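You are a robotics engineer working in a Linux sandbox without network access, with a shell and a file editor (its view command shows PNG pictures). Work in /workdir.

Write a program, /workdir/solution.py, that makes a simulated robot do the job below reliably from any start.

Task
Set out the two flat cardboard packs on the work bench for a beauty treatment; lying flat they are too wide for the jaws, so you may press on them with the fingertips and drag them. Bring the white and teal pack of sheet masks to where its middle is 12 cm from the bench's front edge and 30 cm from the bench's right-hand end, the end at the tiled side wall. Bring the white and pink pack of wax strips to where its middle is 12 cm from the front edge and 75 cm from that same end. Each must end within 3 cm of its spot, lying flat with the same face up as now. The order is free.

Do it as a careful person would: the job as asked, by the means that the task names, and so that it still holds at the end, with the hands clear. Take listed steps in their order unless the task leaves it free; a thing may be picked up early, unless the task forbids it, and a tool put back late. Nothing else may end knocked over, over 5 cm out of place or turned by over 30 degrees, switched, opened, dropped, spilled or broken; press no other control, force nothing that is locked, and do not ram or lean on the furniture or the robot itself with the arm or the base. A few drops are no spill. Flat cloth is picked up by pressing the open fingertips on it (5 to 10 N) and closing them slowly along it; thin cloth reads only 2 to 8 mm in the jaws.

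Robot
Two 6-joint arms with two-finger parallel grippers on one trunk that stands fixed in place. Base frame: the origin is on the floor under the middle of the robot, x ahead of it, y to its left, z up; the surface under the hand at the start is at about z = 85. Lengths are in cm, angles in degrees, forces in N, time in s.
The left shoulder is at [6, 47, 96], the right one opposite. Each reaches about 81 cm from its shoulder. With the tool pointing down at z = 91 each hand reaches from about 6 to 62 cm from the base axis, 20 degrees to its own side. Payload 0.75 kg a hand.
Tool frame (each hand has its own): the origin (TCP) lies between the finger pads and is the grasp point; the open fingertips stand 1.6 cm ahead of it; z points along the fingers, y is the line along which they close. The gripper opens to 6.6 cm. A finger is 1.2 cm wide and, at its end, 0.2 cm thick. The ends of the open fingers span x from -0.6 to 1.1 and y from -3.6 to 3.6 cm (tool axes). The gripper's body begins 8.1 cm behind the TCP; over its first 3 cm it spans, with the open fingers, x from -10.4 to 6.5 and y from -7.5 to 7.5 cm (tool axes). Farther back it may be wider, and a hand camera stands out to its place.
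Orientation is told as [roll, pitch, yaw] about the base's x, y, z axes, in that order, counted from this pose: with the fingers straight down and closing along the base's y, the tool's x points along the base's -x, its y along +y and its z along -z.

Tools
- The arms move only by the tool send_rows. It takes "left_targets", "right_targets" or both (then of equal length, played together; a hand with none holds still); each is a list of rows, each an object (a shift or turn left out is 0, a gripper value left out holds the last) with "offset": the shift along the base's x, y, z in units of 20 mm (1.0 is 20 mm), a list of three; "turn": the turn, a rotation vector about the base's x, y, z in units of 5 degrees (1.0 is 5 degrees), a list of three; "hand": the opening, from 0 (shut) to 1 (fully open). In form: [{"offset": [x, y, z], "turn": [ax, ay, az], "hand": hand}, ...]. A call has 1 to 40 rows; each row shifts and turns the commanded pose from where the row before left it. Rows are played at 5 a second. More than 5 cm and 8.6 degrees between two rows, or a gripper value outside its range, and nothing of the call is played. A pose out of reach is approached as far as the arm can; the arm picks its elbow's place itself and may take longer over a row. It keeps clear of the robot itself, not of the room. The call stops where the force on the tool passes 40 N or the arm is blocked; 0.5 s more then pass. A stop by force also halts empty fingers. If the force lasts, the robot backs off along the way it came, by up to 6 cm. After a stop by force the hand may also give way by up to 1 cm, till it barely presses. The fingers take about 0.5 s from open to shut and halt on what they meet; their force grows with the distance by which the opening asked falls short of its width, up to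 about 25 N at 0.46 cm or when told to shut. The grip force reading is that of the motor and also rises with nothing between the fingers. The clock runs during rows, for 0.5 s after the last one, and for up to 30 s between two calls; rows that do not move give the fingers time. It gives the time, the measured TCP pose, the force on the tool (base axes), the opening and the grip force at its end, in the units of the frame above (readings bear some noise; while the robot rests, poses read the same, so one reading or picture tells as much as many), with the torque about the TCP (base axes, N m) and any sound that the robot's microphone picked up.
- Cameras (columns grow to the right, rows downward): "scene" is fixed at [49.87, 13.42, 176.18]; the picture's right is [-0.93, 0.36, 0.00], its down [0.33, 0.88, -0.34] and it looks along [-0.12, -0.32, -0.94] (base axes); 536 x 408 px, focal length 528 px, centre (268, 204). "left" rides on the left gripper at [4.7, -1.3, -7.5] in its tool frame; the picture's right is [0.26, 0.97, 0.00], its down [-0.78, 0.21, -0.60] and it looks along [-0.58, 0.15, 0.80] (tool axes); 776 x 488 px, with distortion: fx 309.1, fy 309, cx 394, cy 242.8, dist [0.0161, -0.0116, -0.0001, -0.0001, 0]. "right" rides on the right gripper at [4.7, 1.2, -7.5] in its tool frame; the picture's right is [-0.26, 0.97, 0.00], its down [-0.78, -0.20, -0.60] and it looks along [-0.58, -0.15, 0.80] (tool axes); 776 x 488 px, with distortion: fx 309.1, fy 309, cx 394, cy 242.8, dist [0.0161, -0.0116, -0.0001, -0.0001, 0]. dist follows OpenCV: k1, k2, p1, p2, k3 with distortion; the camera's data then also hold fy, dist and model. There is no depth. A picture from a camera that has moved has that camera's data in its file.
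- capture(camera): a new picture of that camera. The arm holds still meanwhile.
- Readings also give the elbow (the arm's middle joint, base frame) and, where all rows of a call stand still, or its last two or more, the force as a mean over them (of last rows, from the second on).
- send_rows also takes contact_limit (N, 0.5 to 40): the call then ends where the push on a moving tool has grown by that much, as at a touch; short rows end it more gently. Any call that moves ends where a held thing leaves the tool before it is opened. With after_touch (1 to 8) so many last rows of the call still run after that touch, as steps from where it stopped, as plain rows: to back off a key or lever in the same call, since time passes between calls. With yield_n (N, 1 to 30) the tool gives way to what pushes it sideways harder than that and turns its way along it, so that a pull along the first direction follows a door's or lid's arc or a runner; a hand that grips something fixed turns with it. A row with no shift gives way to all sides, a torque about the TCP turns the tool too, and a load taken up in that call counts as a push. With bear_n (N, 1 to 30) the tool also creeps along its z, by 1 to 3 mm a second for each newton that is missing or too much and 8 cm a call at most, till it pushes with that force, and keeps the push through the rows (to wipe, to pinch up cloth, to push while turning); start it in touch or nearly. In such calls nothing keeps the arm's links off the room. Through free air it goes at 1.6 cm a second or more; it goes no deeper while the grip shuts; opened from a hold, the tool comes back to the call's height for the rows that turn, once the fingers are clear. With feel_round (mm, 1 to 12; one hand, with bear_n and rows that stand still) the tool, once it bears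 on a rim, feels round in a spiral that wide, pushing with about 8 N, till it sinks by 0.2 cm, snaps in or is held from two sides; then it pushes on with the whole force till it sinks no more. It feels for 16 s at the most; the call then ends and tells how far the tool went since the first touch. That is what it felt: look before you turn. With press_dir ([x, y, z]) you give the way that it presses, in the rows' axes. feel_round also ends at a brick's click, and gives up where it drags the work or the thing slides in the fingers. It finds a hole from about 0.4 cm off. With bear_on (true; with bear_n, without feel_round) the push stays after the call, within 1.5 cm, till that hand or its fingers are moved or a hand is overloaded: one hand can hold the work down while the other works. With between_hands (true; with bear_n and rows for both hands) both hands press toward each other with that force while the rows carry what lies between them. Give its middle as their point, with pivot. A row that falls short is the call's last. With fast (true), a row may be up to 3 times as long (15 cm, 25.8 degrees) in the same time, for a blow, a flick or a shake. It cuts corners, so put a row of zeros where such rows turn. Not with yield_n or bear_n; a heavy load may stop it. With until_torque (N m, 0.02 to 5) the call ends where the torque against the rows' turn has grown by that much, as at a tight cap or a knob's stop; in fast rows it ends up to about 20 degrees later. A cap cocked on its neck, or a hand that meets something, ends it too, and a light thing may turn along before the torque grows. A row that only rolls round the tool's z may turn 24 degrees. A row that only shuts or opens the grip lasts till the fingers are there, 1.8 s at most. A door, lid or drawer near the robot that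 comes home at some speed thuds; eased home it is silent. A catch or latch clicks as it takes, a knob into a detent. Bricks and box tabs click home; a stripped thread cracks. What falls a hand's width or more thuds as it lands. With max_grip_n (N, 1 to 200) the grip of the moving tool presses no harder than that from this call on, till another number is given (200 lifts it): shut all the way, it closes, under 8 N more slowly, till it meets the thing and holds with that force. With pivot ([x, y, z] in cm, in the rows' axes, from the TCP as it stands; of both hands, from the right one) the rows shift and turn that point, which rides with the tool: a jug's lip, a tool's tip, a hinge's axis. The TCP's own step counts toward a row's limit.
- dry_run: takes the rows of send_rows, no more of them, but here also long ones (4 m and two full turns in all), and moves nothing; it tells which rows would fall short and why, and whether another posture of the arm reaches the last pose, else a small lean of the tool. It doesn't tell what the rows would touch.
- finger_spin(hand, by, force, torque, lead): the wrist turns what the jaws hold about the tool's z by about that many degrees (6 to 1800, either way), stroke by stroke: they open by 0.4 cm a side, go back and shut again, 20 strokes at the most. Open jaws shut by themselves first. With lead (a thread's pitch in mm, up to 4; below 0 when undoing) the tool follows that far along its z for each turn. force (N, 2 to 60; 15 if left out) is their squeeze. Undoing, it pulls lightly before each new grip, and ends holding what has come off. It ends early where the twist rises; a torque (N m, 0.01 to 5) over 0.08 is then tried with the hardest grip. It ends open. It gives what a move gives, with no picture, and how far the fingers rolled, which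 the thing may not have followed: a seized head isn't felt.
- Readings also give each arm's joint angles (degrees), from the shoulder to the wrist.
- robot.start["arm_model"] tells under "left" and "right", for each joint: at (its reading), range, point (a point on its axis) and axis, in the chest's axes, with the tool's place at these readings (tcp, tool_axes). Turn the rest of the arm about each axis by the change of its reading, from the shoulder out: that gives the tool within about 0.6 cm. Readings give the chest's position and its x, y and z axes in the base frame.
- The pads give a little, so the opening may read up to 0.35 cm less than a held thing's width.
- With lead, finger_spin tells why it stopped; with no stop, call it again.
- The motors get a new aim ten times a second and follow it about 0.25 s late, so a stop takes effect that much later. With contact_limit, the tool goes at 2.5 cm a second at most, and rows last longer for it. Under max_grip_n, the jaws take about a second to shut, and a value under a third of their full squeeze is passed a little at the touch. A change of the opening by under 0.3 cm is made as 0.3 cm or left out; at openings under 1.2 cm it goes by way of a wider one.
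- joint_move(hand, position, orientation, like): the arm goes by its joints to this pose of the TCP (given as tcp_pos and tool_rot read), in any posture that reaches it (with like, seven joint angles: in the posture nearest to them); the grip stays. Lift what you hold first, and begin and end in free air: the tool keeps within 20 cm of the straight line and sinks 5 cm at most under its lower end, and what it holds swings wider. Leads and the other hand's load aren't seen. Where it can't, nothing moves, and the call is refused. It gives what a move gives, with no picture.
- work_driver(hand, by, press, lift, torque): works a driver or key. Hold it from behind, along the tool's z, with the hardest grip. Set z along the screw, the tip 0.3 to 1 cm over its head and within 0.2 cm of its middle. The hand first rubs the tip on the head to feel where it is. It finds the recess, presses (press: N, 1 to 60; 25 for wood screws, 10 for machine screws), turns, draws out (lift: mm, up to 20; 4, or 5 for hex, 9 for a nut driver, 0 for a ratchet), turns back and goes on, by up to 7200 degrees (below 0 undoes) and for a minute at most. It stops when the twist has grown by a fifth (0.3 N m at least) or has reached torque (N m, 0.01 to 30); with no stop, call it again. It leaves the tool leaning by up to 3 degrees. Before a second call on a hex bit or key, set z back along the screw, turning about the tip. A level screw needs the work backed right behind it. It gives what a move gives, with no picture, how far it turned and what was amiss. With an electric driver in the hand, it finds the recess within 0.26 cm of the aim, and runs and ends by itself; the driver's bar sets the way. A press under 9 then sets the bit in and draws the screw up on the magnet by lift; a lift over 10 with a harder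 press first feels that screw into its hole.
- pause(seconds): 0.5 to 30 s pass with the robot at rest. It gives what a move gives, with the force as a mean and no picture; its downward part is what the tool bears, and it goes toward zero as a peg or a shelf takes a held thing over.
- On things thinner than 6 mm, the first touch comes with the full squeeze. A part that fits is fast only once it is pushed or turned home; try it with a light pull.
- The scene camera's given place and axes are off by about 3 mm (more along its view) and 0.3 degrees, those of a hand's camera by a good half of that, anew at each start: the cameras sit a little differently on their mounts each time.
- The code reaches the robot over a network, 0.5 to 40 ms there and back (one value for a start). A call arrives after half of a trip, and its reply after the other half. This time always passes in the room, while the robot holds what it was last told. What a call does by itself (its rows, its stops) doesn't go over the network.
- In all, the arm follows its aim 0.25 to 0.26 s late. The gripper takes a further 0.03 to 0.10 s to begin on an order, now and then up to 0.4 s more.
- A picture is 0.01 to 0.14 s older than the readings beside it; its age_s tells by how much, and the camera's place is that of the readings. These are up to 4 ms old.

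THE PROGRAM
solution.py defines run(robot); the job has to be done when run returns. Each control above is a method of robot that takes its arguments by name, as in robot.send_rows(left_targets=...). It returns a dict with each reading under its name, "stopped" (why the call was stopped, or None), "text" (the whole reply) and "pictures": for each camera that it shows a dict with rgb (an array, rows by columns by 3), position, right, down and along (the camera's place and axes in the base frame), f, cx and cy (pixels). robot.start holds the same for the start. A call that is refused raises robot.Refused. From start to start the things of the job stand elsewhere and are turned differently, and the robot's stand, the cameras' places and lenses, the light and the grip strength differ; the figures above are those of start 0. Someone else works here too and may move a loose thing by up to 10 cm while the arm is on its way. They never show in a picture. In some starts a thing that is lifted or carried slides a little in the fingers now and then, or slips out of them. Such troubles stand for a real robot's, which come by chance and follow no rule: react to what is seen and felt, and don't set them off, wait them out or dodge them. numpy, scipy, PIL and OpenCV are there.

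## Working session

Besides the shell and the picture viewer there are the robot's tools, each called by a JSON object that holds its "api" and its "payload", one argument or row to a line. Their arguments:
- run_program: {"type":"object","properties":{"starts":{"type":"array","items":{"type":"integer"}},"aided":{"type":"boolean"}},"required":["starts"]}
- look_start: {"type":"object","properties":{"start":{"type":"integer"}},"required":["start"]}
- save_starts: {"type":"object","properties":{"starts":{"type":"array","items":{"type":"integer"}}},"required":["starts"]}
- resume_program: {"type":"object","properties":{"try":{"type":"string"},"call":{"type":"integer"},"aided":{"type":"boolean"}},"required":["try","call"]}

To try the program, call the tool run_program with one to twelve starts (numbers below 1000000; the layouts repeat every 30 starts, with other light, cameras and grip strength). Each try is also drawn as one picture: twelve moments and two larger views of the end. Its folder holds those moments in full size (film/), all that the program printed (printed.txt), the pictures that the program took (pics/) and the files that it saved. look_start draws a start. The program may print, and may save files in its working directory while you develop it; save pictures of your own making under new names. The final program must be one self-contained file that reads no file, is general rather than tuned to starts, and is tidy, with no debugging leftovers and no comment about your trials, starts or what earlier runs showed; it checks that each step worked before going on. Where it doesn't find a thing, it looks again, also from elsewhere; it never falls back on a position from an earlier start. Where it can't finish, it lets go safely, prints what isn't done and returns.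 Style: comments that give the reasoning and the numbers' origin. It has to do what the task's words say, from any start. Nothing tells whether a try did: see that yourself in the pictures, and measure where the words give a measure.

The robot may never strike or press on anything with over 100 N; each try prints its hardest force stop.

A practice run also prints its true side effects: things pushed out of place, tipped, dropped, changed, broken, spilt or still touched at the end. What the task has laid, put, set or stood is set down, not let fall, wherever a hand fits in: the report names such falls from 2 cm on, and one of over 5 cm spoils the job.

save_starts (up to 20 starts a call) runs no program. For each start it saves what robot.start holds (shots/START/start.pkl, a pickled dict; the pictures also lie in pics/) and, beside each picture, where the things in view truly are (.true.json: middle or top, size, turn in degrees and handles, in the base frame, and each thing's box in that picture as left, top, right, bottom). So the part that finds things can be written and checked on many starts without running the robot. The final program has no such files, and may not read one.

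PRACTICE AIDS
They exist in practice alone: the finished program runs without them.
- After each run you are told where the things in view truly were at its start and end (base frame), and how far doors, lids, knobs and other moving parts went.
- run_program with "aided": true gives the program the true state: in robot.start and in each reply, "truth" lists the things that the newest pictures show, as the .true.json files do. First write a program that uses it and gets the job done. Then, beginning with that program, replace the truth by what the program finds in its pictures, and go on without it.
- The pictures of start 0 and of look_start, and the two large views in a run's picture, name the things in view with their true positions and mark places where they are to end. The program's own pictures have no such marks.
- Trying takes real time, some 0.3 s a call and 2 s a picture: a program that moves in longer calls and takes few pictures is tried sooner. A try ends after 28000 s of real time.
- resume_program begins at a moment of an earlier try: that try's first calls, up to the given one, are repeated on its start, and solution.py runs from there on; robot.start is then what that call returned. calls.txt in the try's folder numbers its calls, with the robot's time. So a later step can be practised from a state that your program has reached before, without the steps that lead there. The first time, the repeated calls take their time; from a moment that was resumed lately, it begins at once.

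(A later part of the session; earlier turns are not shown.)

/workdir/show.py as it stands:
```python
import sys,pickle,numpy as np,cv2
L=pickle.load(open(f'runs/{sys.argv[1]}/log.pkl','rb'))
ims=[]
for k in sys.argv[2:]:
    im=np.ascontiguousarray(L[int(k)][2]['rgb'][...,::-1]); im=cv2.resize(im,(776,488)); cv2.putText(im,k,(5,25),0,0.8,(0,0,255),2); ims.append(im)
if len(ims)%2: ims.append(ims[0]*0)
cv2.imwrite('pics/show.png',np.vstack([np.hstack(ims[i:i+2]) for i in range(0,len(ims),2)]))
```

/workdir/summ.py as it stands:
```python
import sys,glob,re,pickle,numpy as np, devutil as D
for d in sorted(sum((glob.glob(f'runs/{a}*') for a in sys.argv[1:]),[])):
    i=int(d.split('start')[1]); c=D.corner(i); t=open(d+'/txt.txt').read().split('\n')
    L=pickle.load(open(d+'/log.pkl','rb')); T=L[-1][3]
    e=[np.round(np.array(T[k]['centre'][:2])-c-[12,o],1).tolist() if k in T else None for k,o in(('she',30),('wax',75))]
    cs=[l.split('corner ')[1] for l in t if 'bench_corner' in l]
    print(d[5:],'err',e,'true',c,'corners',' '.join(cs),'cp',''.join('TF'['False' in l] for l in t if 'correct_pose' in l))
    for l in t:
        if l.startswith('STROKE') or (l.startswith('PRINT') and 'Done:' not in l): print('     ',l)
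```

{"api": "run_program", "payload": {
  "starts": [33,37,38,0,5,31,20,39,14,28,18,222],
  "aided": true
}}

```text
start 33: the program ran to its end; ended at 105 s after 65 calls; force stops 0; side effects: none; picture: runs/012_start33/film.png
truly, at the start (base frame, cm): sheet masks box middle [37.3, -17.9, 86.7], turned -90.0 degrees; work bench front top [42.8, 35.0, 85.0], turned -90.0 degrees; wax strips box middle [42.1, 0.2, 86.5], turned -90.0 degrees; soap end middle [64.0, 5.6, 85.7], turned -40.0 degrees; yellow glass cloth middle [62.0, 22.8, 86.1], its own corners [[56.1, 29.6, 85.3], [55.6, 28.6, 85.8], [54.1, 27.8, 86.0], [56.3, 29.6, 86.8]], 29% lying open; make-up brush middle [61.8, -7.6, 85.8], turned -174.0 degrees; soap end middle [68.0, 6.8, 85.7], turned -65.0 degrees
truly, at the end (base frame, cm): sheet masks box middle [40.6, -32.3, 86.7], turned -95.0 degrees; work bench front top [42.8, 35.0, 85.0], turned -90.0 degrees; wax strips box middle [40.4, 12.2, 86.5], turned -90.0 degrees
truly, parts that move: top far right bench drawer slides from 0 (shut) to 380 (open) mm: 0 at the start, 0 to 0 on the way, 0 at the end; make-up brush cleaner start button slides from 0 (shut) to 4 (open) mm: -0 at the start, -0 to -0 on the way, -0 at the end; second far right bench drawer slides from 0 (shut) to 380 (open) mm: 0 at the start, 0 to 0 on the way, 0 at the end
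The sheet masks lie elsewhere now; aiming anew.
Done: the sheet masks lie 11.7 cm from the front edge and 30.5 cm from the right-hand end.
Done: the wax strips lie 11.6 cm from the front edge and 75.1 cm from the right-hand end.

start 37: the program ran to its end; ended at 76 s after 45 calls; force stops 0; side effects: none; picture: runs/012_start37/film.png
truly, at the start (base frame, cm): sheet masks box middle [44.0, -22.4, 86.7], turned -90.0 degrees; work bench front top [47.8, 30.0, 85.0], turned -90.0 degrees; wax strips box middle [40.7, -9.8, 86.5], turned -90.0 degrees; rinsing cup middle [68.0, -43.0, 90.0], turned -90.0 degrees; top far right bench drawer middle [52.5, -43.5, 69.2], slid to 0.0 (shut 0.0, open 38.0); make-up brush middle [66.8, -12.6, 85.8], turned -174.0 degrees; measuring jug middle [76.0, -30.0, 92.2], turned 110.0 degrees; soap end middle [69.0, 0.6, 85.7], turned -40.0 degrees; cleaning sponge middle [68.0, -59.0, 86.6]
truly, at the end (base frame, cm): sheet masks box middle [45.8, -37.7, 86.7], turned -92.0 degrees; work bench front top [47.8, 30.0, 85.0], turned -90.0 degrees; wax strips box middle [45.4, 7.1, 86.5], turned -91.0 degrees
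truly, parts that move: top far right bench drawer slides from 0 (shut) to 380 (open) mm: 0 at the start, 0 to 0 on the way, 0 at the end; make-up brush cleaner start button slides from 0 (shut) to 4 (open) mm: -0 at the start, -0 to -0 on the way, -0 at the end; second far right bench drawer slides from 0 (shut) to 380 (open) mm: 0 at the start, 0 to 0 on the way, 0 at the end
Done: the sheet masks lie 12.0 cm from the front edge and 30.1 cm from the right-hand end.
Done: the wax strips lie 11.6 cm from the front edge and 74.9 cm from the right-hand end.

start 38: the program ran to its end; ended at 73 s after 44 calls; force stops 0; side effects: none; picture: runs/012_start38/film.png
truly, at the start (base frame, cm): sheet masks box middle [50.5, -16.8, 86.7], turned -90.0 degrees; wax strips box middle [48.3, 6.1, 86.5], turned -90.0 degrees; soap end middle [64.0, 5.6, 85.7], turned -40.0 degrees; yellow glass cloth middle [62.0, 22.8, 86.1], its own corners [[56.1, 29.6, 85.3], [55.6, 28.5, 85.8], [54.1, 27.7, 86.0], [56.3, 29.6, 86.8]], 29% lying open; make-up brush middle [61.8, -7.6, 85.8], turned -174.0 degrees; soap end middle [68.0, 6.8, 85.7], turned -65.0 degrees; make-up brush middle [65.3, -7.6, 85.8], turned -174.0 degrees; dosing cup middle [58.8, 39.0, 87.8], turned -90.0 degrees; soap end middle [72.0, 8.0, 85.7], turned -90.0 degrees
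truly, at the end (base frame, cm): sheet masks box middle [41.0, -32.0, 86.7], turned -96.0 degrees; work bench front top [42.8, 35.0, 85.0], turned -90.0 degrees; wax strips box middle [40.7, 12.8, 86.5], turned -89.0 degrees
truly, parts that move: top far right bench drawer slides from 0 (shut) to 380 (open) mm: 0 at the start, 0 to 0 on the way, 0 at the end; make-up brush cleaner start button slides from 0 (shut) to 4 (open) mm: -0 at the start, -0 to -0 on the way, -0 at the end; battery tester test button slides from 0 (shut) to 4 (open) mm: -0 at the start, -0 to -0 on the way, -0 at the end; battery tester contact flap turns from 0 (shut) to 100 (open) degrees: 100 at the start, 100 to 100 on the way, 100 at the end
Done: the sheet masks lie 12.1 cm from the front edge and 30.5 cm from the right-hand end.
Done: the wax strips lie 11.9 cm from the front edge and 75.2 cm from the right-hand end.

start 0: the program ran to its end; ended at 73 s after 43 calls; force stops 0; side effects: none; picture: runs/012_start0/film.png
truly, at the start (base frame, cm): sheet masks box middle [48.9, -17.9, 86.7], turned -90.0 degrees; wax strips box middle [47.4, -2.0, 86.5], turned -90.0 degrees; make-up brush middle [61.8, -7.6, 85.8], turned -174.0 degrees; soap end middle [64.0, 5.6, 85.7], turned -40.0 degrees; make-up brush middle [65.3, -7.6, 85.8], turned -174.0 degrees; yellow glass cloth middle [62.0, 22.8, 86.1], its own corners [[56.1, 29.6, 85.3], [55.6, 28.5, 85.8], [54.1, 27.7, 86.0], [56.3, 29.6, 86.8]], 29% lying open; soap end middle [68.0, 6.8, 85.7], turned -65.0 degrees
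truly, at the end (base frame, cm): sheet masks box middle [40.5, -32.6, 86.7], turned -90.0 degrees; wax strips box middle [40.3, 12.2, 86.5], turned -90.0 degrees
truly, parts that move: top far right bench drawer slides from 0 (shut) to 380 (open) mm: 0 at the start, 0 to 0 on the way, 0 at the end; make-up brush cleaner start button slides from 0 (shut) to 4 (open) mm: -0 at the start, -0 to -0 on the way, -0 at the end; second far right bench drawer slides from 0 (shut) to 380 (open) mm: 0 at the start, 0 to 0 on the way, 0 at the end; battery tester test button slides from 0 (shut) to 4 (open) mm: -0 at the start, -0 to -0 on the way, -0 at the end
Done: the sheet masks lie 11.7 cm from the front edge and 30.3 cm from the right-hand end.
Done: the wax strips lie 11.7 cm from the front edge and 75.2 cm from the right-hand end.

start 5: the program ran to its end; ended at 91 s after 53 calls; force stops 0; side effects: none; picture: runs/012_start5/film.png
truly, at the start (base frame, cm): sheet masks box middle [53.6, -23.8, 86.7], turned -90.0 degrees; work bench front top [47.8, 35.0, 85.0], turned -90.0 degrees; wax strips box middle [41.3, 2.7, 86.5], turned -90.0 degrees; soap end middle [69.0, 5.6, 85.7], turned -40.0 degrees; make-up brush middle [66.8, -7.6, 85.8], turned -174.0 degrees; yellow glass cloth middle [67.0, 22.8, 86.1], its own corners [[61.1, 29.6, 85.3], [60.6, 28.5, 85.8], [59.1, 27.7, 86.0], [61.3, 29.6, 86.8]], 29% lying open; make-up brush middle [70.3, -7.6, 85.8], turned -174.0 degrees; soap end middle [73.0, 6.8, 85.7], turned -65.0 degrees
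truly, at the end (base frame, cm): sheet masks box middle [45.8, -33.3, 86.7], turned -89.0 degrees; work bench front top [47.8, 35.0, 85.0], turned -90.0 degrees; wax strips box middle [45.6, 12.4, 86.5], turned -90.0 degrees
truly, parts that move: top far right bench drawer slides from 0 (shut) to 380 (open) mm: 0 at the start, 0 to 0 on the way, 0 at the end; water can tap turns from 0 (shut) to 90 (open) degrees: 0 at the start, 0 to 0 on the way, 0 at the end; make-up brush cleaner start button slides from 0 (shut) to 4 (open) mm: -0 at the start, -0 to -0 on the way, -0 at the end; second far right bench drawer slides from 0 (shut) to 380 (open) mm: 0 at the start, 0 to 0 on the way, 0 at the end; battery tester test button slides from 0 (shut) to 4 (open) mm: -0 at the start, -0 to -0 on the way, -0 at the end; battery tester contact flap turns from 0 (shut) to 100 (open) degrees: 100 at the start, 100 to 100 on the way, 100 at the end
The sheet masks lie elsewhere now; aiming anew.
Done: the sheet masks lie 12.0 cm from the front edge and 29.5 cm from the right-hand end.
Done: the wax strips lie 11.7 cm from the front edge and 75.5 cm from the right-hand end.

start 31: the program ran to its end; ended at 75 s after 44 calls; force stops 0; side effects: none; picture: runs/012_start31/film.png
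truly, at the start (base frame, cm): sheet masks box middle [45.3, -18.0, 86.7], turned -90.0 degrees; work bench front top [47.8, 35.0, 85.0], turned -90.0 degrees; wax strips box middle [47.9, -4.6, 86.5], turned -90.0 degrees; soap end middle [69.0, 5.6, 85.7], turned -40.0 degrees; yellow glass cloth middle [67.0, 22.8, 86.1], its own corners [[61.1, 29.6, 85.3], [60.6, 28.6, 85.8], [59.1, 27.8, 86.0], [61.3, 29.6, 86.8]], 29% lying open; rinsing cup middle [68.0, -38.0, 90.0], turned -90.0 degrees; make-up brush middle [66.8, -7.6, 85.8], turned -174.0 degrees; top far right bench drawer middle [52.5, -38.5, 69.2], slid to 0.0 (shut 0.0, open 38.0); make-up brush middle [70.3, -7.6, 85.8], turned -174.0 degrees; soap end middle [73.0, 6.8, 85.7], turned -65.0 degrees; measuring jug middle [76.0, -25.0, 92.2], turned 110.0 degrees; dosing cup middle [63.8, 39.0, 87.8], turned -90.0 degrees
truly, at the end (base frame, cm): sheet masks box middle [45.7, -32.1, 86.7], turned -93.0 degrees; work bench front top [47.8, 35.0, 85.0], turned -90.0 degrees; wax strips box middle [45.1, 12.3, 86.5], turned -92.0 degrees
truly, parts that move: top far right bench drawer slides from 0 (shut) to 380 (open) mm: 0 at the start, 0 to 0 on the way, 0 at the end; make-up brush cleaner start button slides from 0 (shut) to 4 (open) mm: -0 at the start, -0 to -0 on the way, -0 at the end; second far right bench drawer slides from 0 (shut) to 380 (open) mm: 0 at the start, 0 to 0 on the way, 0 at the end; battery tester test button slides from 0 (shut) to 4 (open) mm: -0 at the start, -0 to -0 on the way, -0 at the end
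Done: the sheet masks lie 12.0 cm from the front edge and 30.7 cm from the right-hand end.
Done: the wax strips lie 11.5 cm from the front edge and 74.8 cm from the right-hand end.

start 20: the program ran to its end; ended at 70 s after 42 calls; force stops 0; side effects: none; picture: runs/012_start20/film.png
truly, at the start (base frame, cm): sheet masks box middle [40.5, -25.7, 86.7], turned -90.0 degrees; work bench front top [42.8, 35.0, 85.0], turned -90.0 degrees; wax strips box middle [49.7, -1.0, 86.5], turned -90.0 degrees; make-up brush middle [61.8, -7.6, 85.8], turned -174.0 degrees; make-up brush middle [65.3, -7.6, 85.8], turned -174.0 degrees; soap end middle [64.0, 5.6, 85.7], turned -40.0 degrees; rinsing cup middle [63.0, -38.0, 90.0], turned -90.0 degrees; yellow glass cloth middle [62.0, 22.8, 86.1], its own corners [[56.1, 29.6, 85.3], [55.6, 28.6, 85.8], [54.1, 27.8, 86.0], [56.3, 29.6, 86.8]], 29% lying open; measuring jug middle [71.0, -25.0, 92.2], turned 110.0 degrees
truly, at the end (base frame, cm): sheet masks box middle [40.5, -32.8, 86.7], turned -90.0 degrees; work bench front top [42.8, 35.0, 85.0], turned -90.0 degrees; wax strips box middle [40.5, 11.8, 86.5], turned -91.0 degrees
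truly, parts that move: top far right bench drawer slides from 0 (shut) to 380 (open) mm: 0 at the start, 0 to 0 on the way, 0 at the end; second far right bench drawer slides from 0 (shut) to 380 (open) mm: 0 at the start, 0 to 0 on the way, 0 at the end; battery tester test button slides from 0 (shut) to 4 (open) mm: -0 at the start, -0 to -0 on the way, -0 at the end; make-up brush cleaner start button slides from 0 (shut) to 4 (open) mm: -0 at the start, -0 to -0 on the way, -0 at the end
Done: the sheet masks lie 11.8 cm from the front edge and 30.2 cm from the right-hand end.
Done: the wax strips lie 11.8 cm from the front edge and 75.0 cm from the right-hand end.

start 39: the program ran to its end; ended at 74 s after 45 calls; force stops 0; side effects: none; picture: runs/012_start39/film.png
truly, at the start (base frame, cm): sheet masks box middle [34.4, -18.7, 86.7], turned -90.0 degrees; wax strips box middle [49.6, -5.0, 86.5], turned -90.0 degrees; rinsing cup middle [63.0, -38.0, 90.0], turned -90.0 degrees; soap end middle [64.0, 5.6, 85.7], turned -40.0 degrees; measuring jug middle [71.0, -25.0, 92.2], turned 110.0 degrees; cleaning sponge middle [63.0, -54.0, 86.6]; yellow glass cloth middle [62.0, 22.8, 86.1], its own corners [[56.1, 29.6, 85.3], [55.6, 28.6, 85.8], [54.1, 27.8, 86.0], [56.3, 29.6, 86.8]], 29% lying open; make-up brush middle [61.8, -7.6, 85.8], turned -174.0 degrees; soap end middle [68.0, 6.8, 85.7], turned -65.0 degrees; top far right bench drawer middle [47.5, -38.5, 69.2], slid to 0.0 (shut 0.0, open 38.0); make-up brush middle [65.3, -7.6, 85.8], turned -174.0 degrees; soap end middle [72.0, 8.0, 85.7], turned -90.0 degrees; dosing cup middle [58.8, 39.0, 87.8], turned -90.0 degrees
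truly, at the end (base frame, cm): sheet masks box middle [40.5, -32.3, 86.7], turned -90.0 degrees; work bench front top [42.8, 35.0, 85.0], turned -90.0 degrees; wax strips box middle [40.5, 12.3, 86.5], turned -89.0 degrees
truly, parts that move: top far right bench drawer slides from 0 (shut) to 380 (open) mm: 0 at the start, 0 to 0 on the way, 0 at the end; second far right bench drawer slides from 0 (shut) to 380 (open) mm: 0 at the start, 0 to 0 on the way, 0 at the end; make-up brush cleaner start button slides from 0 (shut) to 4 (open) mm: -0 at the start, -0 to -0 on the way, -0 at the end; battery tester test button slides from 0 (shut) to 4 (open) mm: -0 at the start, -0 to -0 on the way, -0 at the end
Done: the sheet masks lie 11.7 cm from the front edge and 30.6 cm from the right-hand end.
Done: the wax strips lie 11.9 cm from the front edge and 75.3 cm from the right-hand end.

start 14: the program ran to its end; ended at 130 s after 76 calls; force stops 0; side effects: none; picture: runs/012_start14/film.png
truly, at the start (base frame, cm): sheet masks box middle [38.0, -17.8, 86.7], turned -90.0 degrees; wax strips box middle [44.9, 0.7, 86.5], turned -90.0 degrees; rinsing cup middle [63.0, -38.0, 90.0], turned -90.0 degrees; make-up brush middle [61.8, -7.6, 85.8], turned -174.0 degrees; soap end middle [64.0, 5.6, 85.7], turned -40.0 degrees; measuring jug middle [71.0, -25.0, 92.2], turned 110.0 degrees; yellow glass cloth middle [62.0, 22.8, 86.1], its own corners [[56.1, 29.6, 85.3], [55.6, 28.5, 85.8], [54.1, 27.7, 86.0], [56.3, 29.6, 86.8]], 29% lying open; make-up brush middle [65.3, -7.6, 85.8], turned -174.0 degrees; soap end middle [68.0, 6.8, 85.7], turned -65.0 degrees
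truly, at the end (base frame, cm): sheet masks box middle [40.3, -33.1, 86.7], turned -91.0 degrees; wax strips box middle [40.4, 12.0, 86.5], turned -90.0 degrees
truly, parts that move: top far right bench drawer slides from 0 (shut) to 380 (open) mm: 0 at the start, 0 to 0 on the way, 0 at the end; second far right bench drawer slides from 0 (shut) to 380 (open) mm: 0 at the start, 0 to 0 on the way, 0 at the end; battery tester test button slides from 0 (shut) to 4 (open) mm: -0 at the start, -0 to -0 on the way, -0 at the end; make-up brush cleaner start button slides from 0 (shut) to 4 (open) mm: -0 at the start, -0 to -0 on the way, -0 at the end
The wax strips lie elsewhere now; aiming anew.
Done: the sheet masks lie 11.5 cm from the front edge and 30.0 cm from the right-hand end.
Done: the wax strips lie 11.6 cm from the front edge and 75.1 cm from the right-hand end.

start 28: the program ran to its end; ended at 90 s after 52 calls; force stops 0; side effects: none; picture: runs/012_start28/film.png
truly, at the start (base frame, cm): sheet masks box middle [52.9, -27.5, 86.7], turned -90.0 degrees; work bench front top [47.8, 35.0, 85.0], turned -90.0 degrees; wax strips box middle [40.9, -5.7, 86.5], turned -90.0 degrees; rinsing cup middle [68.0, -38.0, 90.0], turned -90.0 degrees; make-up brush middle [66.8, -7.6, 85.8], turned -174.0 degrees; make-up brush middle [70.3, -7.6, 85.8], turned -174.0 degrees; measuring jug middle [76.0, -25.0, 92.2], turned 110.0 degrees
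truly, at the end (base frame, cm): sheet masks box middle [45.7, -33.4, 86.7], turned -88.0 degrees; work bench front top [47.8, 35.0, 85.0], turned -90.0 degrees; wax strips box middle [45.6, 12.0, 86.5], turned -90.0 degrees
truly, parts that move: top far right bench drawer slides from 0 (shut) to 380 (open) mm: 0 at the start, 0 to 0 on the way, 0 at the end; make-up brush cleaner start button slides from 0 (shut) to 4 (open) mm: -0 at the start, -0 to -0 on the way, -0 at the end; second far right bench drawer slides from 0 (shut) to 380 (open) mm: 0 at the start, 0 to 0 on the way, 0 at the end
A step failed: the sheet masks are no longer in front of the hand.
Done: the sheet masks lie 11.8 cm from the front edge and 29.7 cm from the right-hand end.
Done: the wax strips lie 11.9 cm from the front edge and 75.2 cm from the right-hand end.

start 18: the program ran to its end; ended at 100 s after 59 calls; force stops 0; side effects: none; picture: runs/012_start18/film.png
truly, at the start (base frame, cm): sheet masks box middle [45.7, -30.0, 86.7], turned -90.0 degrees; work bench front top [42.8, 30.0, 85.0], turned -90.0 degrees; wax strips box middle [47.8, -8.4, 86.5], turned -90.0 degrees; soap end middle [64.0, 0.6, 85.7], turned -40.0 degrees; rinsing cup middle [63.0, -43.0, 90.0], turned -90.0 degrees; yellow glass cloth middle [62.0, 17.8, 86.1], its own corners [[56.1, 24.6, 85.3], [55.6, 23.6, 85.8], [54.1, 22.8, 86.0], [56.3, 24.6, 86.8]], 29% lying open; make-up brush middle [61.8, -12.6, 85.8], turned -174.0 degrees; soap end middle [68.0, 1.8, 85.7], turned -65.0 degrees; make-up brush middle [65.3, -12.6, 85.8], turned -174.0 degrees; top far right bench drawer middle [47.5, -43.5, 69.2], slid to 0.0 (shut 0.0, open 38.0); soap end middle [72.0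, 3.0, 85.7], turned -90.0 degrees; measuring jug middle [71.0, -30.0, 92.2], turned 110.0 degrees; cleaning sponge middle [63.0, -59.0, 86.6]; dosing cup middle [58.8, 34.0, 87.8], turned -90.0 degrees
truly, at the end (base frame, cm): sheet masks box middle [40.6, -37.4, 86.7], turned -89.0 degrees; wax strips box middle [40.6, 7.6, 86.5], turned -89.0 degrees
truly, parts that move: top far right bench drawer slides from 0 (shut) to 380 (open) mm: 0 at the start, 0 to 0 on the way, 0 at the end; make-up brush cleaner start button slides from 0 (shut) to 4 (open) mm: -0 at the start, -0 to -0 on the way, -0 at the end; battery tester test button slides from 0 (shut) to 4 (open) mm: -0 at the start, -0 to -0 on the way, -0 at the end
Done: the sheet masks lie 11.8 cm from the front edge and 30.2 cm from the right-hand end.
Done: the wax strips lie 11.8 cm from the front edge and 75.0 cm from the right-hand end.

start 222: the program ran to its end; ended at 142 s after 70 calls; force stops 0; side effects: none; picture: runs/012_start222/film.png
truly, at the start (base frame, cm): sheet masks box middle [43.7, -21.5, 86.7], turned -90.0 degrees; work bench front top [42.8, 35.0, 85.0], turned -90.0 degrees; wax strips box middle [36.8, -4.8, 86.5], turned -90.0 degrees; rinsing cup middle [63.0, -38.0, 90.0], turned -90.0 degrees; make-up brush middle [61.8, -7.6, 85.8], turned -174.0 degrees; measuring jug middle [71.0, -25.0, 92.2], turned 110.0 degrees; make-up brush middle [65.3, -7.6, 85.8], turned -174.0 degrees; soap end middle [64.0, 5.6, 85.7], turned -40.0 degrees; top far right bench drawer middle [47.5, -38.5, 69.2], slid to 0.0 (shut 0.0, open 38.0); yellow glass cloth middle [62.0, 22.8, 86.1], its own corners [[56.1, 29.6, 85.3], [55.6, 28.6, 85.8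], [54.1, 27.8, 86.0], [56.3, 29.6, 86.8]], 29% lying open
truly, at the end (base frame, cm): sheet masks box middle [40.9, -32.5, 86.7], turned -91.0 degrees; work bench front top [42.8, 35.0, 85.0], turned -90.0 degrees; wax strips box middle [40.1, 13.1, 86.5], turned -89.0 degrees
truly, parts that move: top far right bench drawer slides from 0 (shut) to 380 (open) mm: 0 at the start, 0 to 0 on the way, 0 at the end; make-up brush cleaner start button slides from 0 (shut) to 4 (open) mm: -0 at the start, -0 to -0 on the way, -0 at the end; second far right bench drawer slides from 0 (shut) to 380 (open) mm: 0 at the start, 0 to 0 on the way, 0 at the end; battery tester test button slides from 0 (shut) to 4 (open) mm: -0 at the start, -0 to -0 on the way, -0 at the end
A step failed: the sheet masks are no longer in front of the hand.
Done: the sheet masks lie 12.1 cm from the front edge and 30.5 cm from the right-hand end.
Done: the wax strips lie 11.9 cm from the front edge and 75.9 cm from the right-hand end.
```

```bash
cd /workdir && python3 summ.py 012
```

```text
012_start0 err [[-0.5, 0.4], [-0.7, 0.2]] true [ 29. -63.] corners [28.7, -63.0] [28.6, -63.0] [28.6, -63.0] cp TTT
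      STROKE teal right grip [0. 0.] route [[48.8, -18.0], [40.6, -33.0]] cost 1.0
      STROKE pink left grip [0. 0.] route [[47.3, -2.0], [40.5, 12.0]] cost 1.0
012_start14 err [[-0.7, -0.1], [-0.6, 0.0]] true [ 29. -63.] corners [28.9, -63.0] [28.9, -63.0] [28.9, -63.0] [28.9, -63.0] [28.9, -63.0] cp TTTTT
      STROKE teal right grip [0. 0.] route [[38.3, -17.7], [41.0, -33.0]] cost 1.0
      STROKE pink left grip [0. 0.] route [[45.2, 0.8], [41.2, 12.0]] cost 1.0
      PRINT The wax strips lie elsewhere now; aiming anew.
      STROKE pink right grip [0. 0.] route [[50.8, -7.4], [41.1, 0.0]] cost 1.0
      STROKE pink left grip [0. 0.] route [[41.3, -0.5], [41.2, 12.0]] cost 1.0
012_start18 err [[-0.4, 0.6], [-0.4, 0.6]] true [ 29. -68.] corners [29.2, -67.4] [29.2, -67.5] [29.2, -67.2] [29.2, -67.2] cp TTTT
      STROKE teal right grip [0. 0.] route [[45.9, -29.7], [41.1, -37.4]] cost 1.0
      STROKE pink right grip [0. 0.] route [[48.0, -8.3], [41.0, 0.0]] cost 1.0
      STROKE pink left grip [0. 0.] route [[41.2, -0.3], [41.0, 7.6]] cost 1.0
012_start20 err [[-0.5, 0.2], [-0.5, -0.2]] true [ 29. -63.] corners [28.2, -63.0] [28.3, -63.1] [28.3, -63.0] cp TTT
      STROKE teal right grip [0. 0.] route [[40.1, -25.7], [40.2, -33.0]] cost 1.0
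      STROKE pink left grip [0. 0.] route [[49.3, -0.9], [40.2, 11.9]] cost 1.0
012_start222 err [[-0.1, 0.5], [-0.9, 1.1]] true [ 29. -63.] corners [29.0, -62.5] [29.0, -62.7] [29.0, -62.6] [29.0, -62.4] cp TTTT
      STROKE teal right grip [0. 0.] route [[43.8, -21.1], [40.9, -32.5]] cost 1.0
      PRINT A step failed: the sheet masks are no longer in front of the hand.
      STROKE teal right grip [0. 0.] route [[43.8, -21.1], [40.9, -32.6]] cost 1.0
      STROKE pink left grip [0. 0.] route [[37.1, -5.3], [40.7, 12.5]] cost 1.0
012_start28 err [[-0.3, -0.4], [-0.4, 0.0]] true [ 34. -63.] corners [34.0, -63.2] [34.0, -62.8] [34.0, -62.7] [34.0, -62.7] cp TTTT
      STROKE teal right grip [0. 0.] route [[53.0, -27.1], [45.9, -33.2]] cost 1.0
      PRINT A step failed: the sheet masks are no longer in front of the hand.
      STROKE teal right grip [0. 0.] route [[47.7, -30.9], [45.9, -33.0]] cost 1.0
      STROKE pink left grip [0. 0.] route [[40.9, -5.3], [45.8, 12.3]] cost 1.0
012_start31 err [[-0.3, 0.9], [-0.9, 0.3]] true [ 34. -63.] corners [33.8, -62.5] [33.8, -62.5] [33.8, -62.5] cp TTT
      STROKE teal right grip [0. 0.] route [[45.2, -17.8], [45.8, -32.5]] cost 1.0
      STROKE pink left grip [0. 0.] route [[47.9, -4.4], [45.7, 12.5]] cost 1.0
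012_start33 err [[-0.4, 0.7], [-0.6, 0.2]] true [ 29. -63.] corners [28.8, -62.7] [28.8, -63.0] [28.8, -63.0] [28.8, -63.0] cp TTTT
      STROKE teal right grip [0. 0.] route [[36.9, -18.0], [40.6, -32.7]] cost 1.0
      PRINT The sheet masks lie elsewhere now; aiming anew.
      STROKE pink left grip [0. 0.] route [[41.7, 0.2], [40.3, 12.2]] cost 1.0
      STROKE teal right grip [0. 0.] route [[40.1, -31.8], [40.6, -32.9]] cost 1.0
012_start37 err [[-0.2, 0.3], [-0.6, 0.1]] true [ 34. -68.] corners [34.6, -67.7] [34.6, -67.2] [34.6, -67.4] cp TTT
      STROKE teal right grip [0. 0.] route [[44.7, -22.0], [46.6, -37.6]] cost 1.0
      STROKE pink left grip [0. 0.] route [[41.4, -9.4], [46.5, 7.6]] cost 1.0
012_start38 err [[0.0, 1.0], [-0.3, 0.8]] true [ 29. -63.] corners [28.6, -62.7] [28.6, -62.9] [28.6, -63.0] cp TTT
      STROKE teal right grip [0. 0.] route [[50.5, -17.3], [40.7, -32.8]] cost 1.0
      STROKE pink left grip [0. 0.] route [[48.4, 5.6], [41.0, 12.1]] cost 1.0
012_start39 err [[-0.5, 0.7], [-0.5, 0.3]] true [ 29. -63.] corners [28.9, -62.7] [28.8, -62.5] [28.8, -62.5] cp TTT
      STROKE teal right grip [0. 0.] route [[34.4, -18.3], [40.9, -32.7]] cost 1.0
      STROKE pink left grip [0. 0.] route [[49.8, -4.6], [40.9, 12.4]] cost 1.0
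012_start5 err [[-0.2, -0.3], [-0.4, 0.4]] true [ 34. -63.] corners [33.8, -62.2] [33.8, -62.7] [33.8, -62.7] cp FFTTT
      STROKE teal right grip [0. 0.] route [[53.7, -23.7], [45.8, -32.3]] cost 1.0
      PRINT The sheet masks lie elsewhere now; aiming anew.
      STROKE pink left grip [0. 0.] route [[41.3, 2.9], [45.9, 12.5]] cost 1.0
```

```bash
cd /workdir && cut -c1-200 runs/012_start222/txt.txt
```

```text
5.4 left move [-4.4 37.3 13.1] -> [24.42, 43.08, 120.46] [-0.8, -6.1, 0.1] F [3.1, -1.9, -3.9] elb 88.3 None
9.3 right move [-10.5 -19.3  12.7] -> [24.32, -42.86, 119.97] [0.4, -6.2, 0.0] F [1.8, 0.6, -6.5] elb 89.8 None
  cap#0 scene [('she', [43.7, -21.5], -90.0), ('wax', [36.8, -4.8], -90.0)]
    fit_pack teal scene search -> [ 43.7 -21.1] 1 0.99 0.74
    fit_pack pink scene search -> [67.6  5.1] -170 0.27 0.59
    front_edge [[28.7, 30.2], [28.9, -48.1]]
  cap#1 scene [('she', [43.7, -21.5], -90.0), ('wax', [36.8, -4.8], -90.0)]
    fit_pack teal scene search -> [ 43.8 -21.1] 1 0.99 0.73
    fit_pack pink scene search -> [67.6  5.1] -170 0.26 0.59
  cap#2 scene [('she', [43.7, -21.5], -90.0), ('wax', [36.8, -4.8], -90.0)]
    fit_pack teal scene search -> [ 43.8 -21.1] 1 0.99 0.73
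    fit_pack pink scene search -> [67.6  5.1] -169 0.26 0.59
  cap#3 right [('she', [43.7, -21.5], -90.0), ('wax', [36.8, -4.8], -90.0)]
    fit_pack pink hand search -> [38.5 -6.7] -1 0.98 0.84
19.8 right move [ 10.3  31.4 -20.3] -> [34.14, -11.98, 99.76] [0.2, -10.5, 50.8] F [-10.0, -11.2, -2.8] elb 88.0 None
  cap#4 right [('she', [43.7, -21.5], -90.0), ('wax', [36.8, -4.8], -90.0)]
    fit_pack pink hand search -> [37.1 -5.2] -0 0.98 0.92
25.8 right move [-10.1 -31.   20.2] -> [24.54, -42.6, 119.96] [-0.3, -6.6, 0.2] F [1.0, 1.5, -7.7] elb 89.6 None
  cap#5 right [('she', [43.7, -21.5], -90.0), ('wax', [36.8, -4.8], -90.0)]
    fit_pack teal hand search -> [ 44.3 -23.5] -2 1.00 0.76
    fit_pack pink hand search -> [38.4 -6.3] -1 0.99 0.85
    front_edge [[28.5, -22.7], [26.9, -62.1]]
    correct_pose True
    bench_corner [29.0, -62.5]
    BENCH [ 29.  -62.5] spots [ 40.9 -32.5] [40.7 12.5]
STROKE teal right grip [0. 0.] route [[43.8, -21.1], [40.9, -32.5]] cost 1.0
32.0 right move [ 13.9  18.5 -19.7] -> [37.84, -24.42, 100.45] [0.3, -10.4, 28.8] F [-8.4, -5.6, -1.6] elb 101.2 None
  cap#6 right [('she', [43.7, -21.5], -90.0), ('wax', [36.8, -4.8], -90.0)]
    fit_pack teal hand search -> [ 34.4 -22.6] -180 0.79 0.50
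PRINT A step failed: the sheet masks are no longer in front of the hand.
37.2 right move [-13.8 -18.6  19.5] -> [24.44, -42.61, 119.87] [-0.1, -6.6, 0.2] F [1.1, 1.6, -9.2] elb 90.0 None
  cap#7 scene [('she', [43.7, -21.5], -90.0), ('wax', [36.8, -4.8], -90.0)]
    fit_pack teal scene search -> [ 43.8 -21.1] 1 0.99 0.73
    fit_pack pink scene search -> [67.7  5.1] -170 0.26 0.60
    front_edge [[28.7, 30.1], [28.9, -48.6]]
  cap#8 scene [('she', [43.7, -21.5], -90.0), ('wax', [36.8, -4.8], -90.0)]
    fit_pack teal scene search -> [ 43.8 -21.1] 1 0.99 0.73
    fit_pack pink scene search -> [67.6  5.1] -170 0.26 0.58
  cap#9 scene [('she', [43.7, -21.5], -90.0), ('wax', [36.8, -4.8], -90.0)]
    fit_pack teal scene search -> [ 43.8 -21.1] 1 0.99 0.74
    fit_pack pink scene search -> [67.7  5.1] -170 0.26 0.60
46.4 right move [  9.   32.5 -20.2] -> [32.92, -10.51, 99.59] [0.2, -10.5, 53.1] F [-8.3, -12.2, -2.2] elb 87.2 None
  cap#10 right [('she', [43.7, -21.5], -90.0), ('wax', [36.8, -4.8], -90.0)]
    fit_pack pink hand search -> [37.  -5.3] -1 0.99 0.92
52.4 right move [ -8.9 -32.5  20.4] -> [24.62, -42.62, 119.99] [-0.3, -6.7, 0.6] F [0.9, 1.4, -8.3] elb 89.6 None
  cap#11 right [('she', [43.7, -21.5], -90.0), ('wax', [36.8, -4.8], -90.0)]
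    fit_pack teal hand search -> [ 44.3 -23.6] -2 0.99 0.86
    fit_pack pink hand search -> [39.  -6.8] -1 0.99 0.90
    front_edge [[28.5, -22.4], [26.9, -62.0]]
    correct_pose True
    bench_corner [29.0, -62.7]
    BENCH [ 29.  -62.6] spots [ 40.9 -32.6] [40.7 12.4]
STROKE teal right grip [0. 0.] route [[43.8, -21.1], [40.9, -32.6]] cost 1.0
58.6 right move [ 13.8  18.5 -19.8] -> [37.67, -24.41, 100.35] [0.3, -10.1, 28.6] F [-9.9, -8.0, -2.6] elb 101.4 None
  cap#12 right [('she', [43.7, -21.5], -90.0), ('wax', [36.8, -4.8], -90.0)]
    fit_pack teal hand search -> [ 43.5 -22. ] -1 0.99 0.91
61.7 right move [ 6.6  2.8 -7.1] -> [44.06, -21.53, 93.14] [0.1, -9.9, 29.2] F [-11.8, -7.7, -0.1] elb 93.6 None
  cap#13 right [('she', [43.7, -21.5], -90.0), ('wax', [36.8, -4.8], -90.0)]
    fit_pack teal hand guess [ 43.5 -22.   -0.9] -> [ 43.5 -21.9] -1 0.97 0.60
63.4 right move [ 0.2 -0.1 -1.7] -> [44.63, -21.3, 91.94] [0.1, -10.7, 29.2] F [2.1, 2.7, 5.7] elb 94.0 None
64.7 right bear [0. 0. 0.] -> [44.6, -21.35, 90.77] [0.1, -10.7, 29.2] F [1.4, 1.4, 5.6] elb 95.2 None
66.0 right bear [0. 0. 0.] -> [44.69, -21.32, 90.14] [0.1, -11.0, 29.2] F [4.6, 3.5, 16.8] elb 95.9 None
67.4 right bear [0. 0. 0.] -> [44.69, -21.32, 90.16] [0.1, -11.0, 29.2] F [-2.6, -0.6, 7.2] elb 95.9 None
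  cap#14 right [('she', [43.7, -21.5], -90.0), ('wax', [36.8, -4.8], -90.0)]
    fit_pack teal hand guess [ 43.5 -22.   -0.9] -> [ 43.5 -21.5] -2 0.94 0.58
69.2 right bear [-1.4 -5.7  0. ] -> [43.44, -26.35, 90.13] [0.2, -11.6, 29.8] F [12.8, 11.8, 10.3] elb 105.8 None
  cap#15 right [('she', [42.6, -26.4], -90.0), ('wax', [36.8, -4.8], -90.0)]
    fit_pack teal hand guess [ 42.3 -27.   -0.9] -> [ 42.4 -26.4] -1 0.96 0.52
71.1 right bear [-1.4 -5.7  0. ] -> [42.08, -32.12, 90.15] [0.2, -11.7, 29.9] F [12.4, 10.3, 11.3] elb 114.5 None
  cap#16 right [('she', [41.3, -32.0], -91.0), ('wax', [36.8, -4.8], -90.0)]
    fit_pack teal hand guess [ 41.  -32.1  -1.5] -> [ 41.  -31.9] -2 0.97 0.53
72.8 right move [0.  0.  4.6] -> [41.39, -32.92, 92.86] [0.5, -8.7, 29.4] F [0.1, 0.4, -9.7] elb 111.4 None
77.5 right move [-17.4 -10.1  27.1] -> [24.88, -42.69, 121.1] [-0.7, -8.2, 0.2] F [2.2, 0.8, -8.0] elb 86.8 None
  cap#17 scene [('she', [40.9, -32.5], -91.0), ('wax', [36.8, -4.8], -90.0)]
    fit_pack teal scene search -> [ 41. -32.] -0 0.99 0.71
    fit_pack pink scene search -> [67.7  5.1] -170 0.26 0.60
    front_edge [[28.7, 30.2], [28.9, -47.9]]
  cap#18 scene [('she', [40.9, -32.5], -91.0), ('wax', [36.8, -4.8], -90.0)]
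    fit_pack teal scene search -> [ 41. -32.] 0 0.99 0.71
    fit_pack pink scene search -> [67.6  5.1] -170 0.26 0.58
  cap#19 scene [('she', [40.9, -32.5], -91.0), ('wax', [36.8, -4.8], -90.0)]
    fit_pack teal scene search -> [ 41. -32.] -0 0.99 0.71
    fit_pack pink scene search -> [67.6  5.1] -170 0.27 0.58
86.9 right move [  8.5  32.5 -21.4] -> [32.78, -10.83, 99.82] [0.2, -10.3, 52.6] F [-5.3, -7.6, -1.4] elb 87.6 None
  cap#20 right [('she', [40.9, -32.5], -91.0), ('wax', [36.8, -4.8], -90.0)]
    fit_pack pink hand search -> [37.1 -5.3] 0 0.96 0.87
93.0 right move [ -8.8 -32.2  20.2] -> [24.51, -42.53, 119.99] [-0.5, -6.7, 0.4] F [2.1, 2.0, -7.9] elb 89.7 None
  cap#21 right [('she', [40.9, -32.5], -91.0), ('wax', [36.8, -4.8], -90.0)]
    fit_pack teal hand search -> [ 40.6 -34.6] -3 0.99 0.86
    fit_pack pink hand search -> [38.6 -6.2] -2 0.99 0.91
    front_edge [[28.5, -22.9], [27.0, -62.1]]
    correct_pose True
    bench_corner [29.0, -62.6]
    BENCH [ 29.  -62.6] spots [ 40.9 -32.5] [40.7 12.5]
STROKE pink left grip [0. 0.] route [[37.1, -5.3], [40.7, 12.5]] cost 1.0
100.5 left move [  7.3 -41.3 -22.7] -> [31.16, 2.25, 97.55] [-0.2, -25.3, -52.7] F [-7.5, 13.7, -1.6] elb 88.9 None
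  cap#22 left [('she', [40.9, -32.5], -91.0), ('wax', [36.8, -4.8], -90.0)]
    fit_pack pink hand search -> [36.9 -4.7] -1 0.99 0.93
103.8 left move [ 6.  -7.2 -4.6] -> [37.06, -5.11, 92.8] [-0.1, -25.4, -52.9] F [-12.4, 20.2, -2.3] elb 64.1 None
  cap#23 left [('she', [40.9, -32.5], -91.0), ('wax', [36.8, -4.8], -90.0)]
    fit_pack pink hand guess [36.9 -4.7 -0.5] -> [37. -5.] -0 0.99 0.93
105.4 left move [ 0.1  0.1 -1.7] -> [37.15, -5.19, 91.58] [0.0, -25.2, -53.0] F [1.5, -3.6, 5.9] elb 64.8 None
106.7 left bear [0. 0. 0.] -> [37.15, -5.2, 90.51] [0.0, -25.3, -53.1] F [0.7, -2.8, 6.4] elb 65.8 None
108.1 left bear [0. 0. 0.] -> [37.23, -5.29, 89.79] [0.0, -25.7, -53.1] F [3.2, -5.6, 10.7] elb 66.7 None
109.4 left bear [0. 0. 0.] -> [37.24, -5.3, 89.77] [0.0, -25.8, -53.1] F [3.0, -5.2, 10.4] elb 66.8 None
  cap#24 left [('she', [40.9, -32.5], -91.0), ('wax', [36.8, -4.8], -90.0)]
    fit_pack pink hand guess [36.9 -4.7 -0.5] -> [36.9 -5. ] -0 0.99 0.83
111.0 left bear [0.9 4.5 0. ] -> [37.81, -1.59, 89.75] [0.0, -26.4, -53.7] F [8.1, -20.4, 9.6] elb 78.0 None
  cap#25 left [('she', [40.9, -32.5], -91.0), ('wax', [37.4, -1.2], -90.0)]
    fit_pack pink hand guess [37.5 -1.  -0.5] -> [37.5 -1.4] 0 0.99 0.84
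112.7 left bear [0.9 4.5 0. ] -> [38.77, 2.78, 89.73] [0.0, -26.6, -53.9] F [8.6, -17.2, 9.6] elb 87.8 None
  cap#26 left [('she', [40.9, -32.5], -91.0), ('wax', [38.4, 3.1], -89.0)]
    fit_pack pink hand guess [38.5  3.   0.5] -> [38.5  3. ] 1 0.99 0.77
114.3 left bear [0.9 4.5 0. ] -> [39.78, 7.12, 89.68] [0.0, -26.7, -53.8] F [8.3, -16.2, 10.8] elb 95.8 None
  cap#27 left [('she', [40.9, -32.5], -91.0), ('wax', [39.4, 7.5], -89.0)]
    fit_pack pink hand guess [39.5  7.3  0.8] -> [39.5  7.3] 1 0.99 0.79
116.0 left bear [0.9 4.5 0. ] -> [40.8, 11.62, 89.7] [0.0, -26.6, -53.7] F [9.6, -13.7, 10.2] elb 102.5 None
  cap#28 left [('she', [40.9, -32.5], -91.0), ('wax', [40.5, 12.0], -89.0)]
    fit_pack pink hand guess [40.5 11.8  1.4] -> [40.5 11.8] 2 0.99 0.77
117.7 left move [0.  0.  5.2] -> [40.43, 12.91, 92.08] [-0.7, -22.7, -53.0] F [0.3, 0.0, -10.1] elb 99.8 None
119.2 left move [0.  0.  2.8] -> [40.62, 12.71, 94.76] [-0.8, -22.7, -53.0] F [0.2, -1.5, -8.4] elb 96.4 None
124.9 left move [-16.6  30.3  25.2] -> [24.79, 42.71, 121.92] [1.0, -8.8, -0.3] F [1.5, -1.6, -7.1] elb 84.8 None
126.6 left move [-0.8  0.3 -1.9] -> [23.93, 43.02, 120.4] [-0.1, -7.3, 0.2] F [7.6, -3.7, 11.1] elb 89.6 None
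  cap#29 scene [('she', [40.9, -32.5], -91.0), ('wax', [40.1, 13.1], -89.0)]
    fit_pack teal scene search -> [ 41. -32.] 0 0.99 0.71
    fit_pack pink scene search -> [67.6  5.1] -170 0.28 0.59
    front_edge [[28.7, 30.1], [28.9, -49.3]]
  cap#30 scene [('she', [40.9, -32.5], -91.0), ('wax', [40.1, 13.1], -89.0)]
    fit_pack teal scene search -> [ 41. -32.] 0 0.99 0.71
    fit_pack pink scene search -> [67.6  5.1] -170 0.27 0.59
  cap#31 scene [('she', [40.9, -32.5], -91.0), ('wax', [40.1, 13.1], -89.0)]
    fit_pack teal scene search -> [ 41. -32.] 0 0.99 0.71
    fit_pack pink scene search -> [67.6  5.1] -169 0.28 0.59
136.3 left move [ 12.3 -26.8 -20.7] -> [35.56, 16.73, 99.48] [0.0, -9.8, -45.0] F [-10.6, 11.3, -3.7] elb 94.5 None
  cap#32 left [('she', [40.9, -32.5], -91.0), ('wax', [40.1, 13.1], -89.0)]
    fit_pack pink hand search -> [40.6 13.4] 0 0.99 0.93
141.9 left move [-11.6  26.3  20.5] -> [24.66, 42.42, 119.8] [0.1, -6.8, -0.8] F [1.4, -2.0, -8.1] elb 90.0 None
  cap#33 right [('she', [40.9, -32.5], -91.0), ('wax', [40.1, 13.1], -89.0)]
    fit_pack teal hand search -> [ 41.1 -34.6] -3 0.99 0.87
    fit_pack pink hand search -> [45.5  0.5] 179 0.00 0.75
    front_edge [[28.4, -24.4], [26.9, -62.2]]
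    correct_pose True
    bench_corner [29.0, -62.4]
    BENCH [ 29.  -62.6] spots [ 40.9 -32.5] [40.7 12.5]
PRINT Done: the sheet masks lie 12.1 cm from the front edge and 30.5 cm from the right-hand end.
PRINT Done: the wax strips lie 11.9 cm from the front edge and 75.9 cm from the right-hand end.
```

```bash
cd /workdir && python3 show.py 012_start222 0 6 12 29
```

```text
(no output)
```

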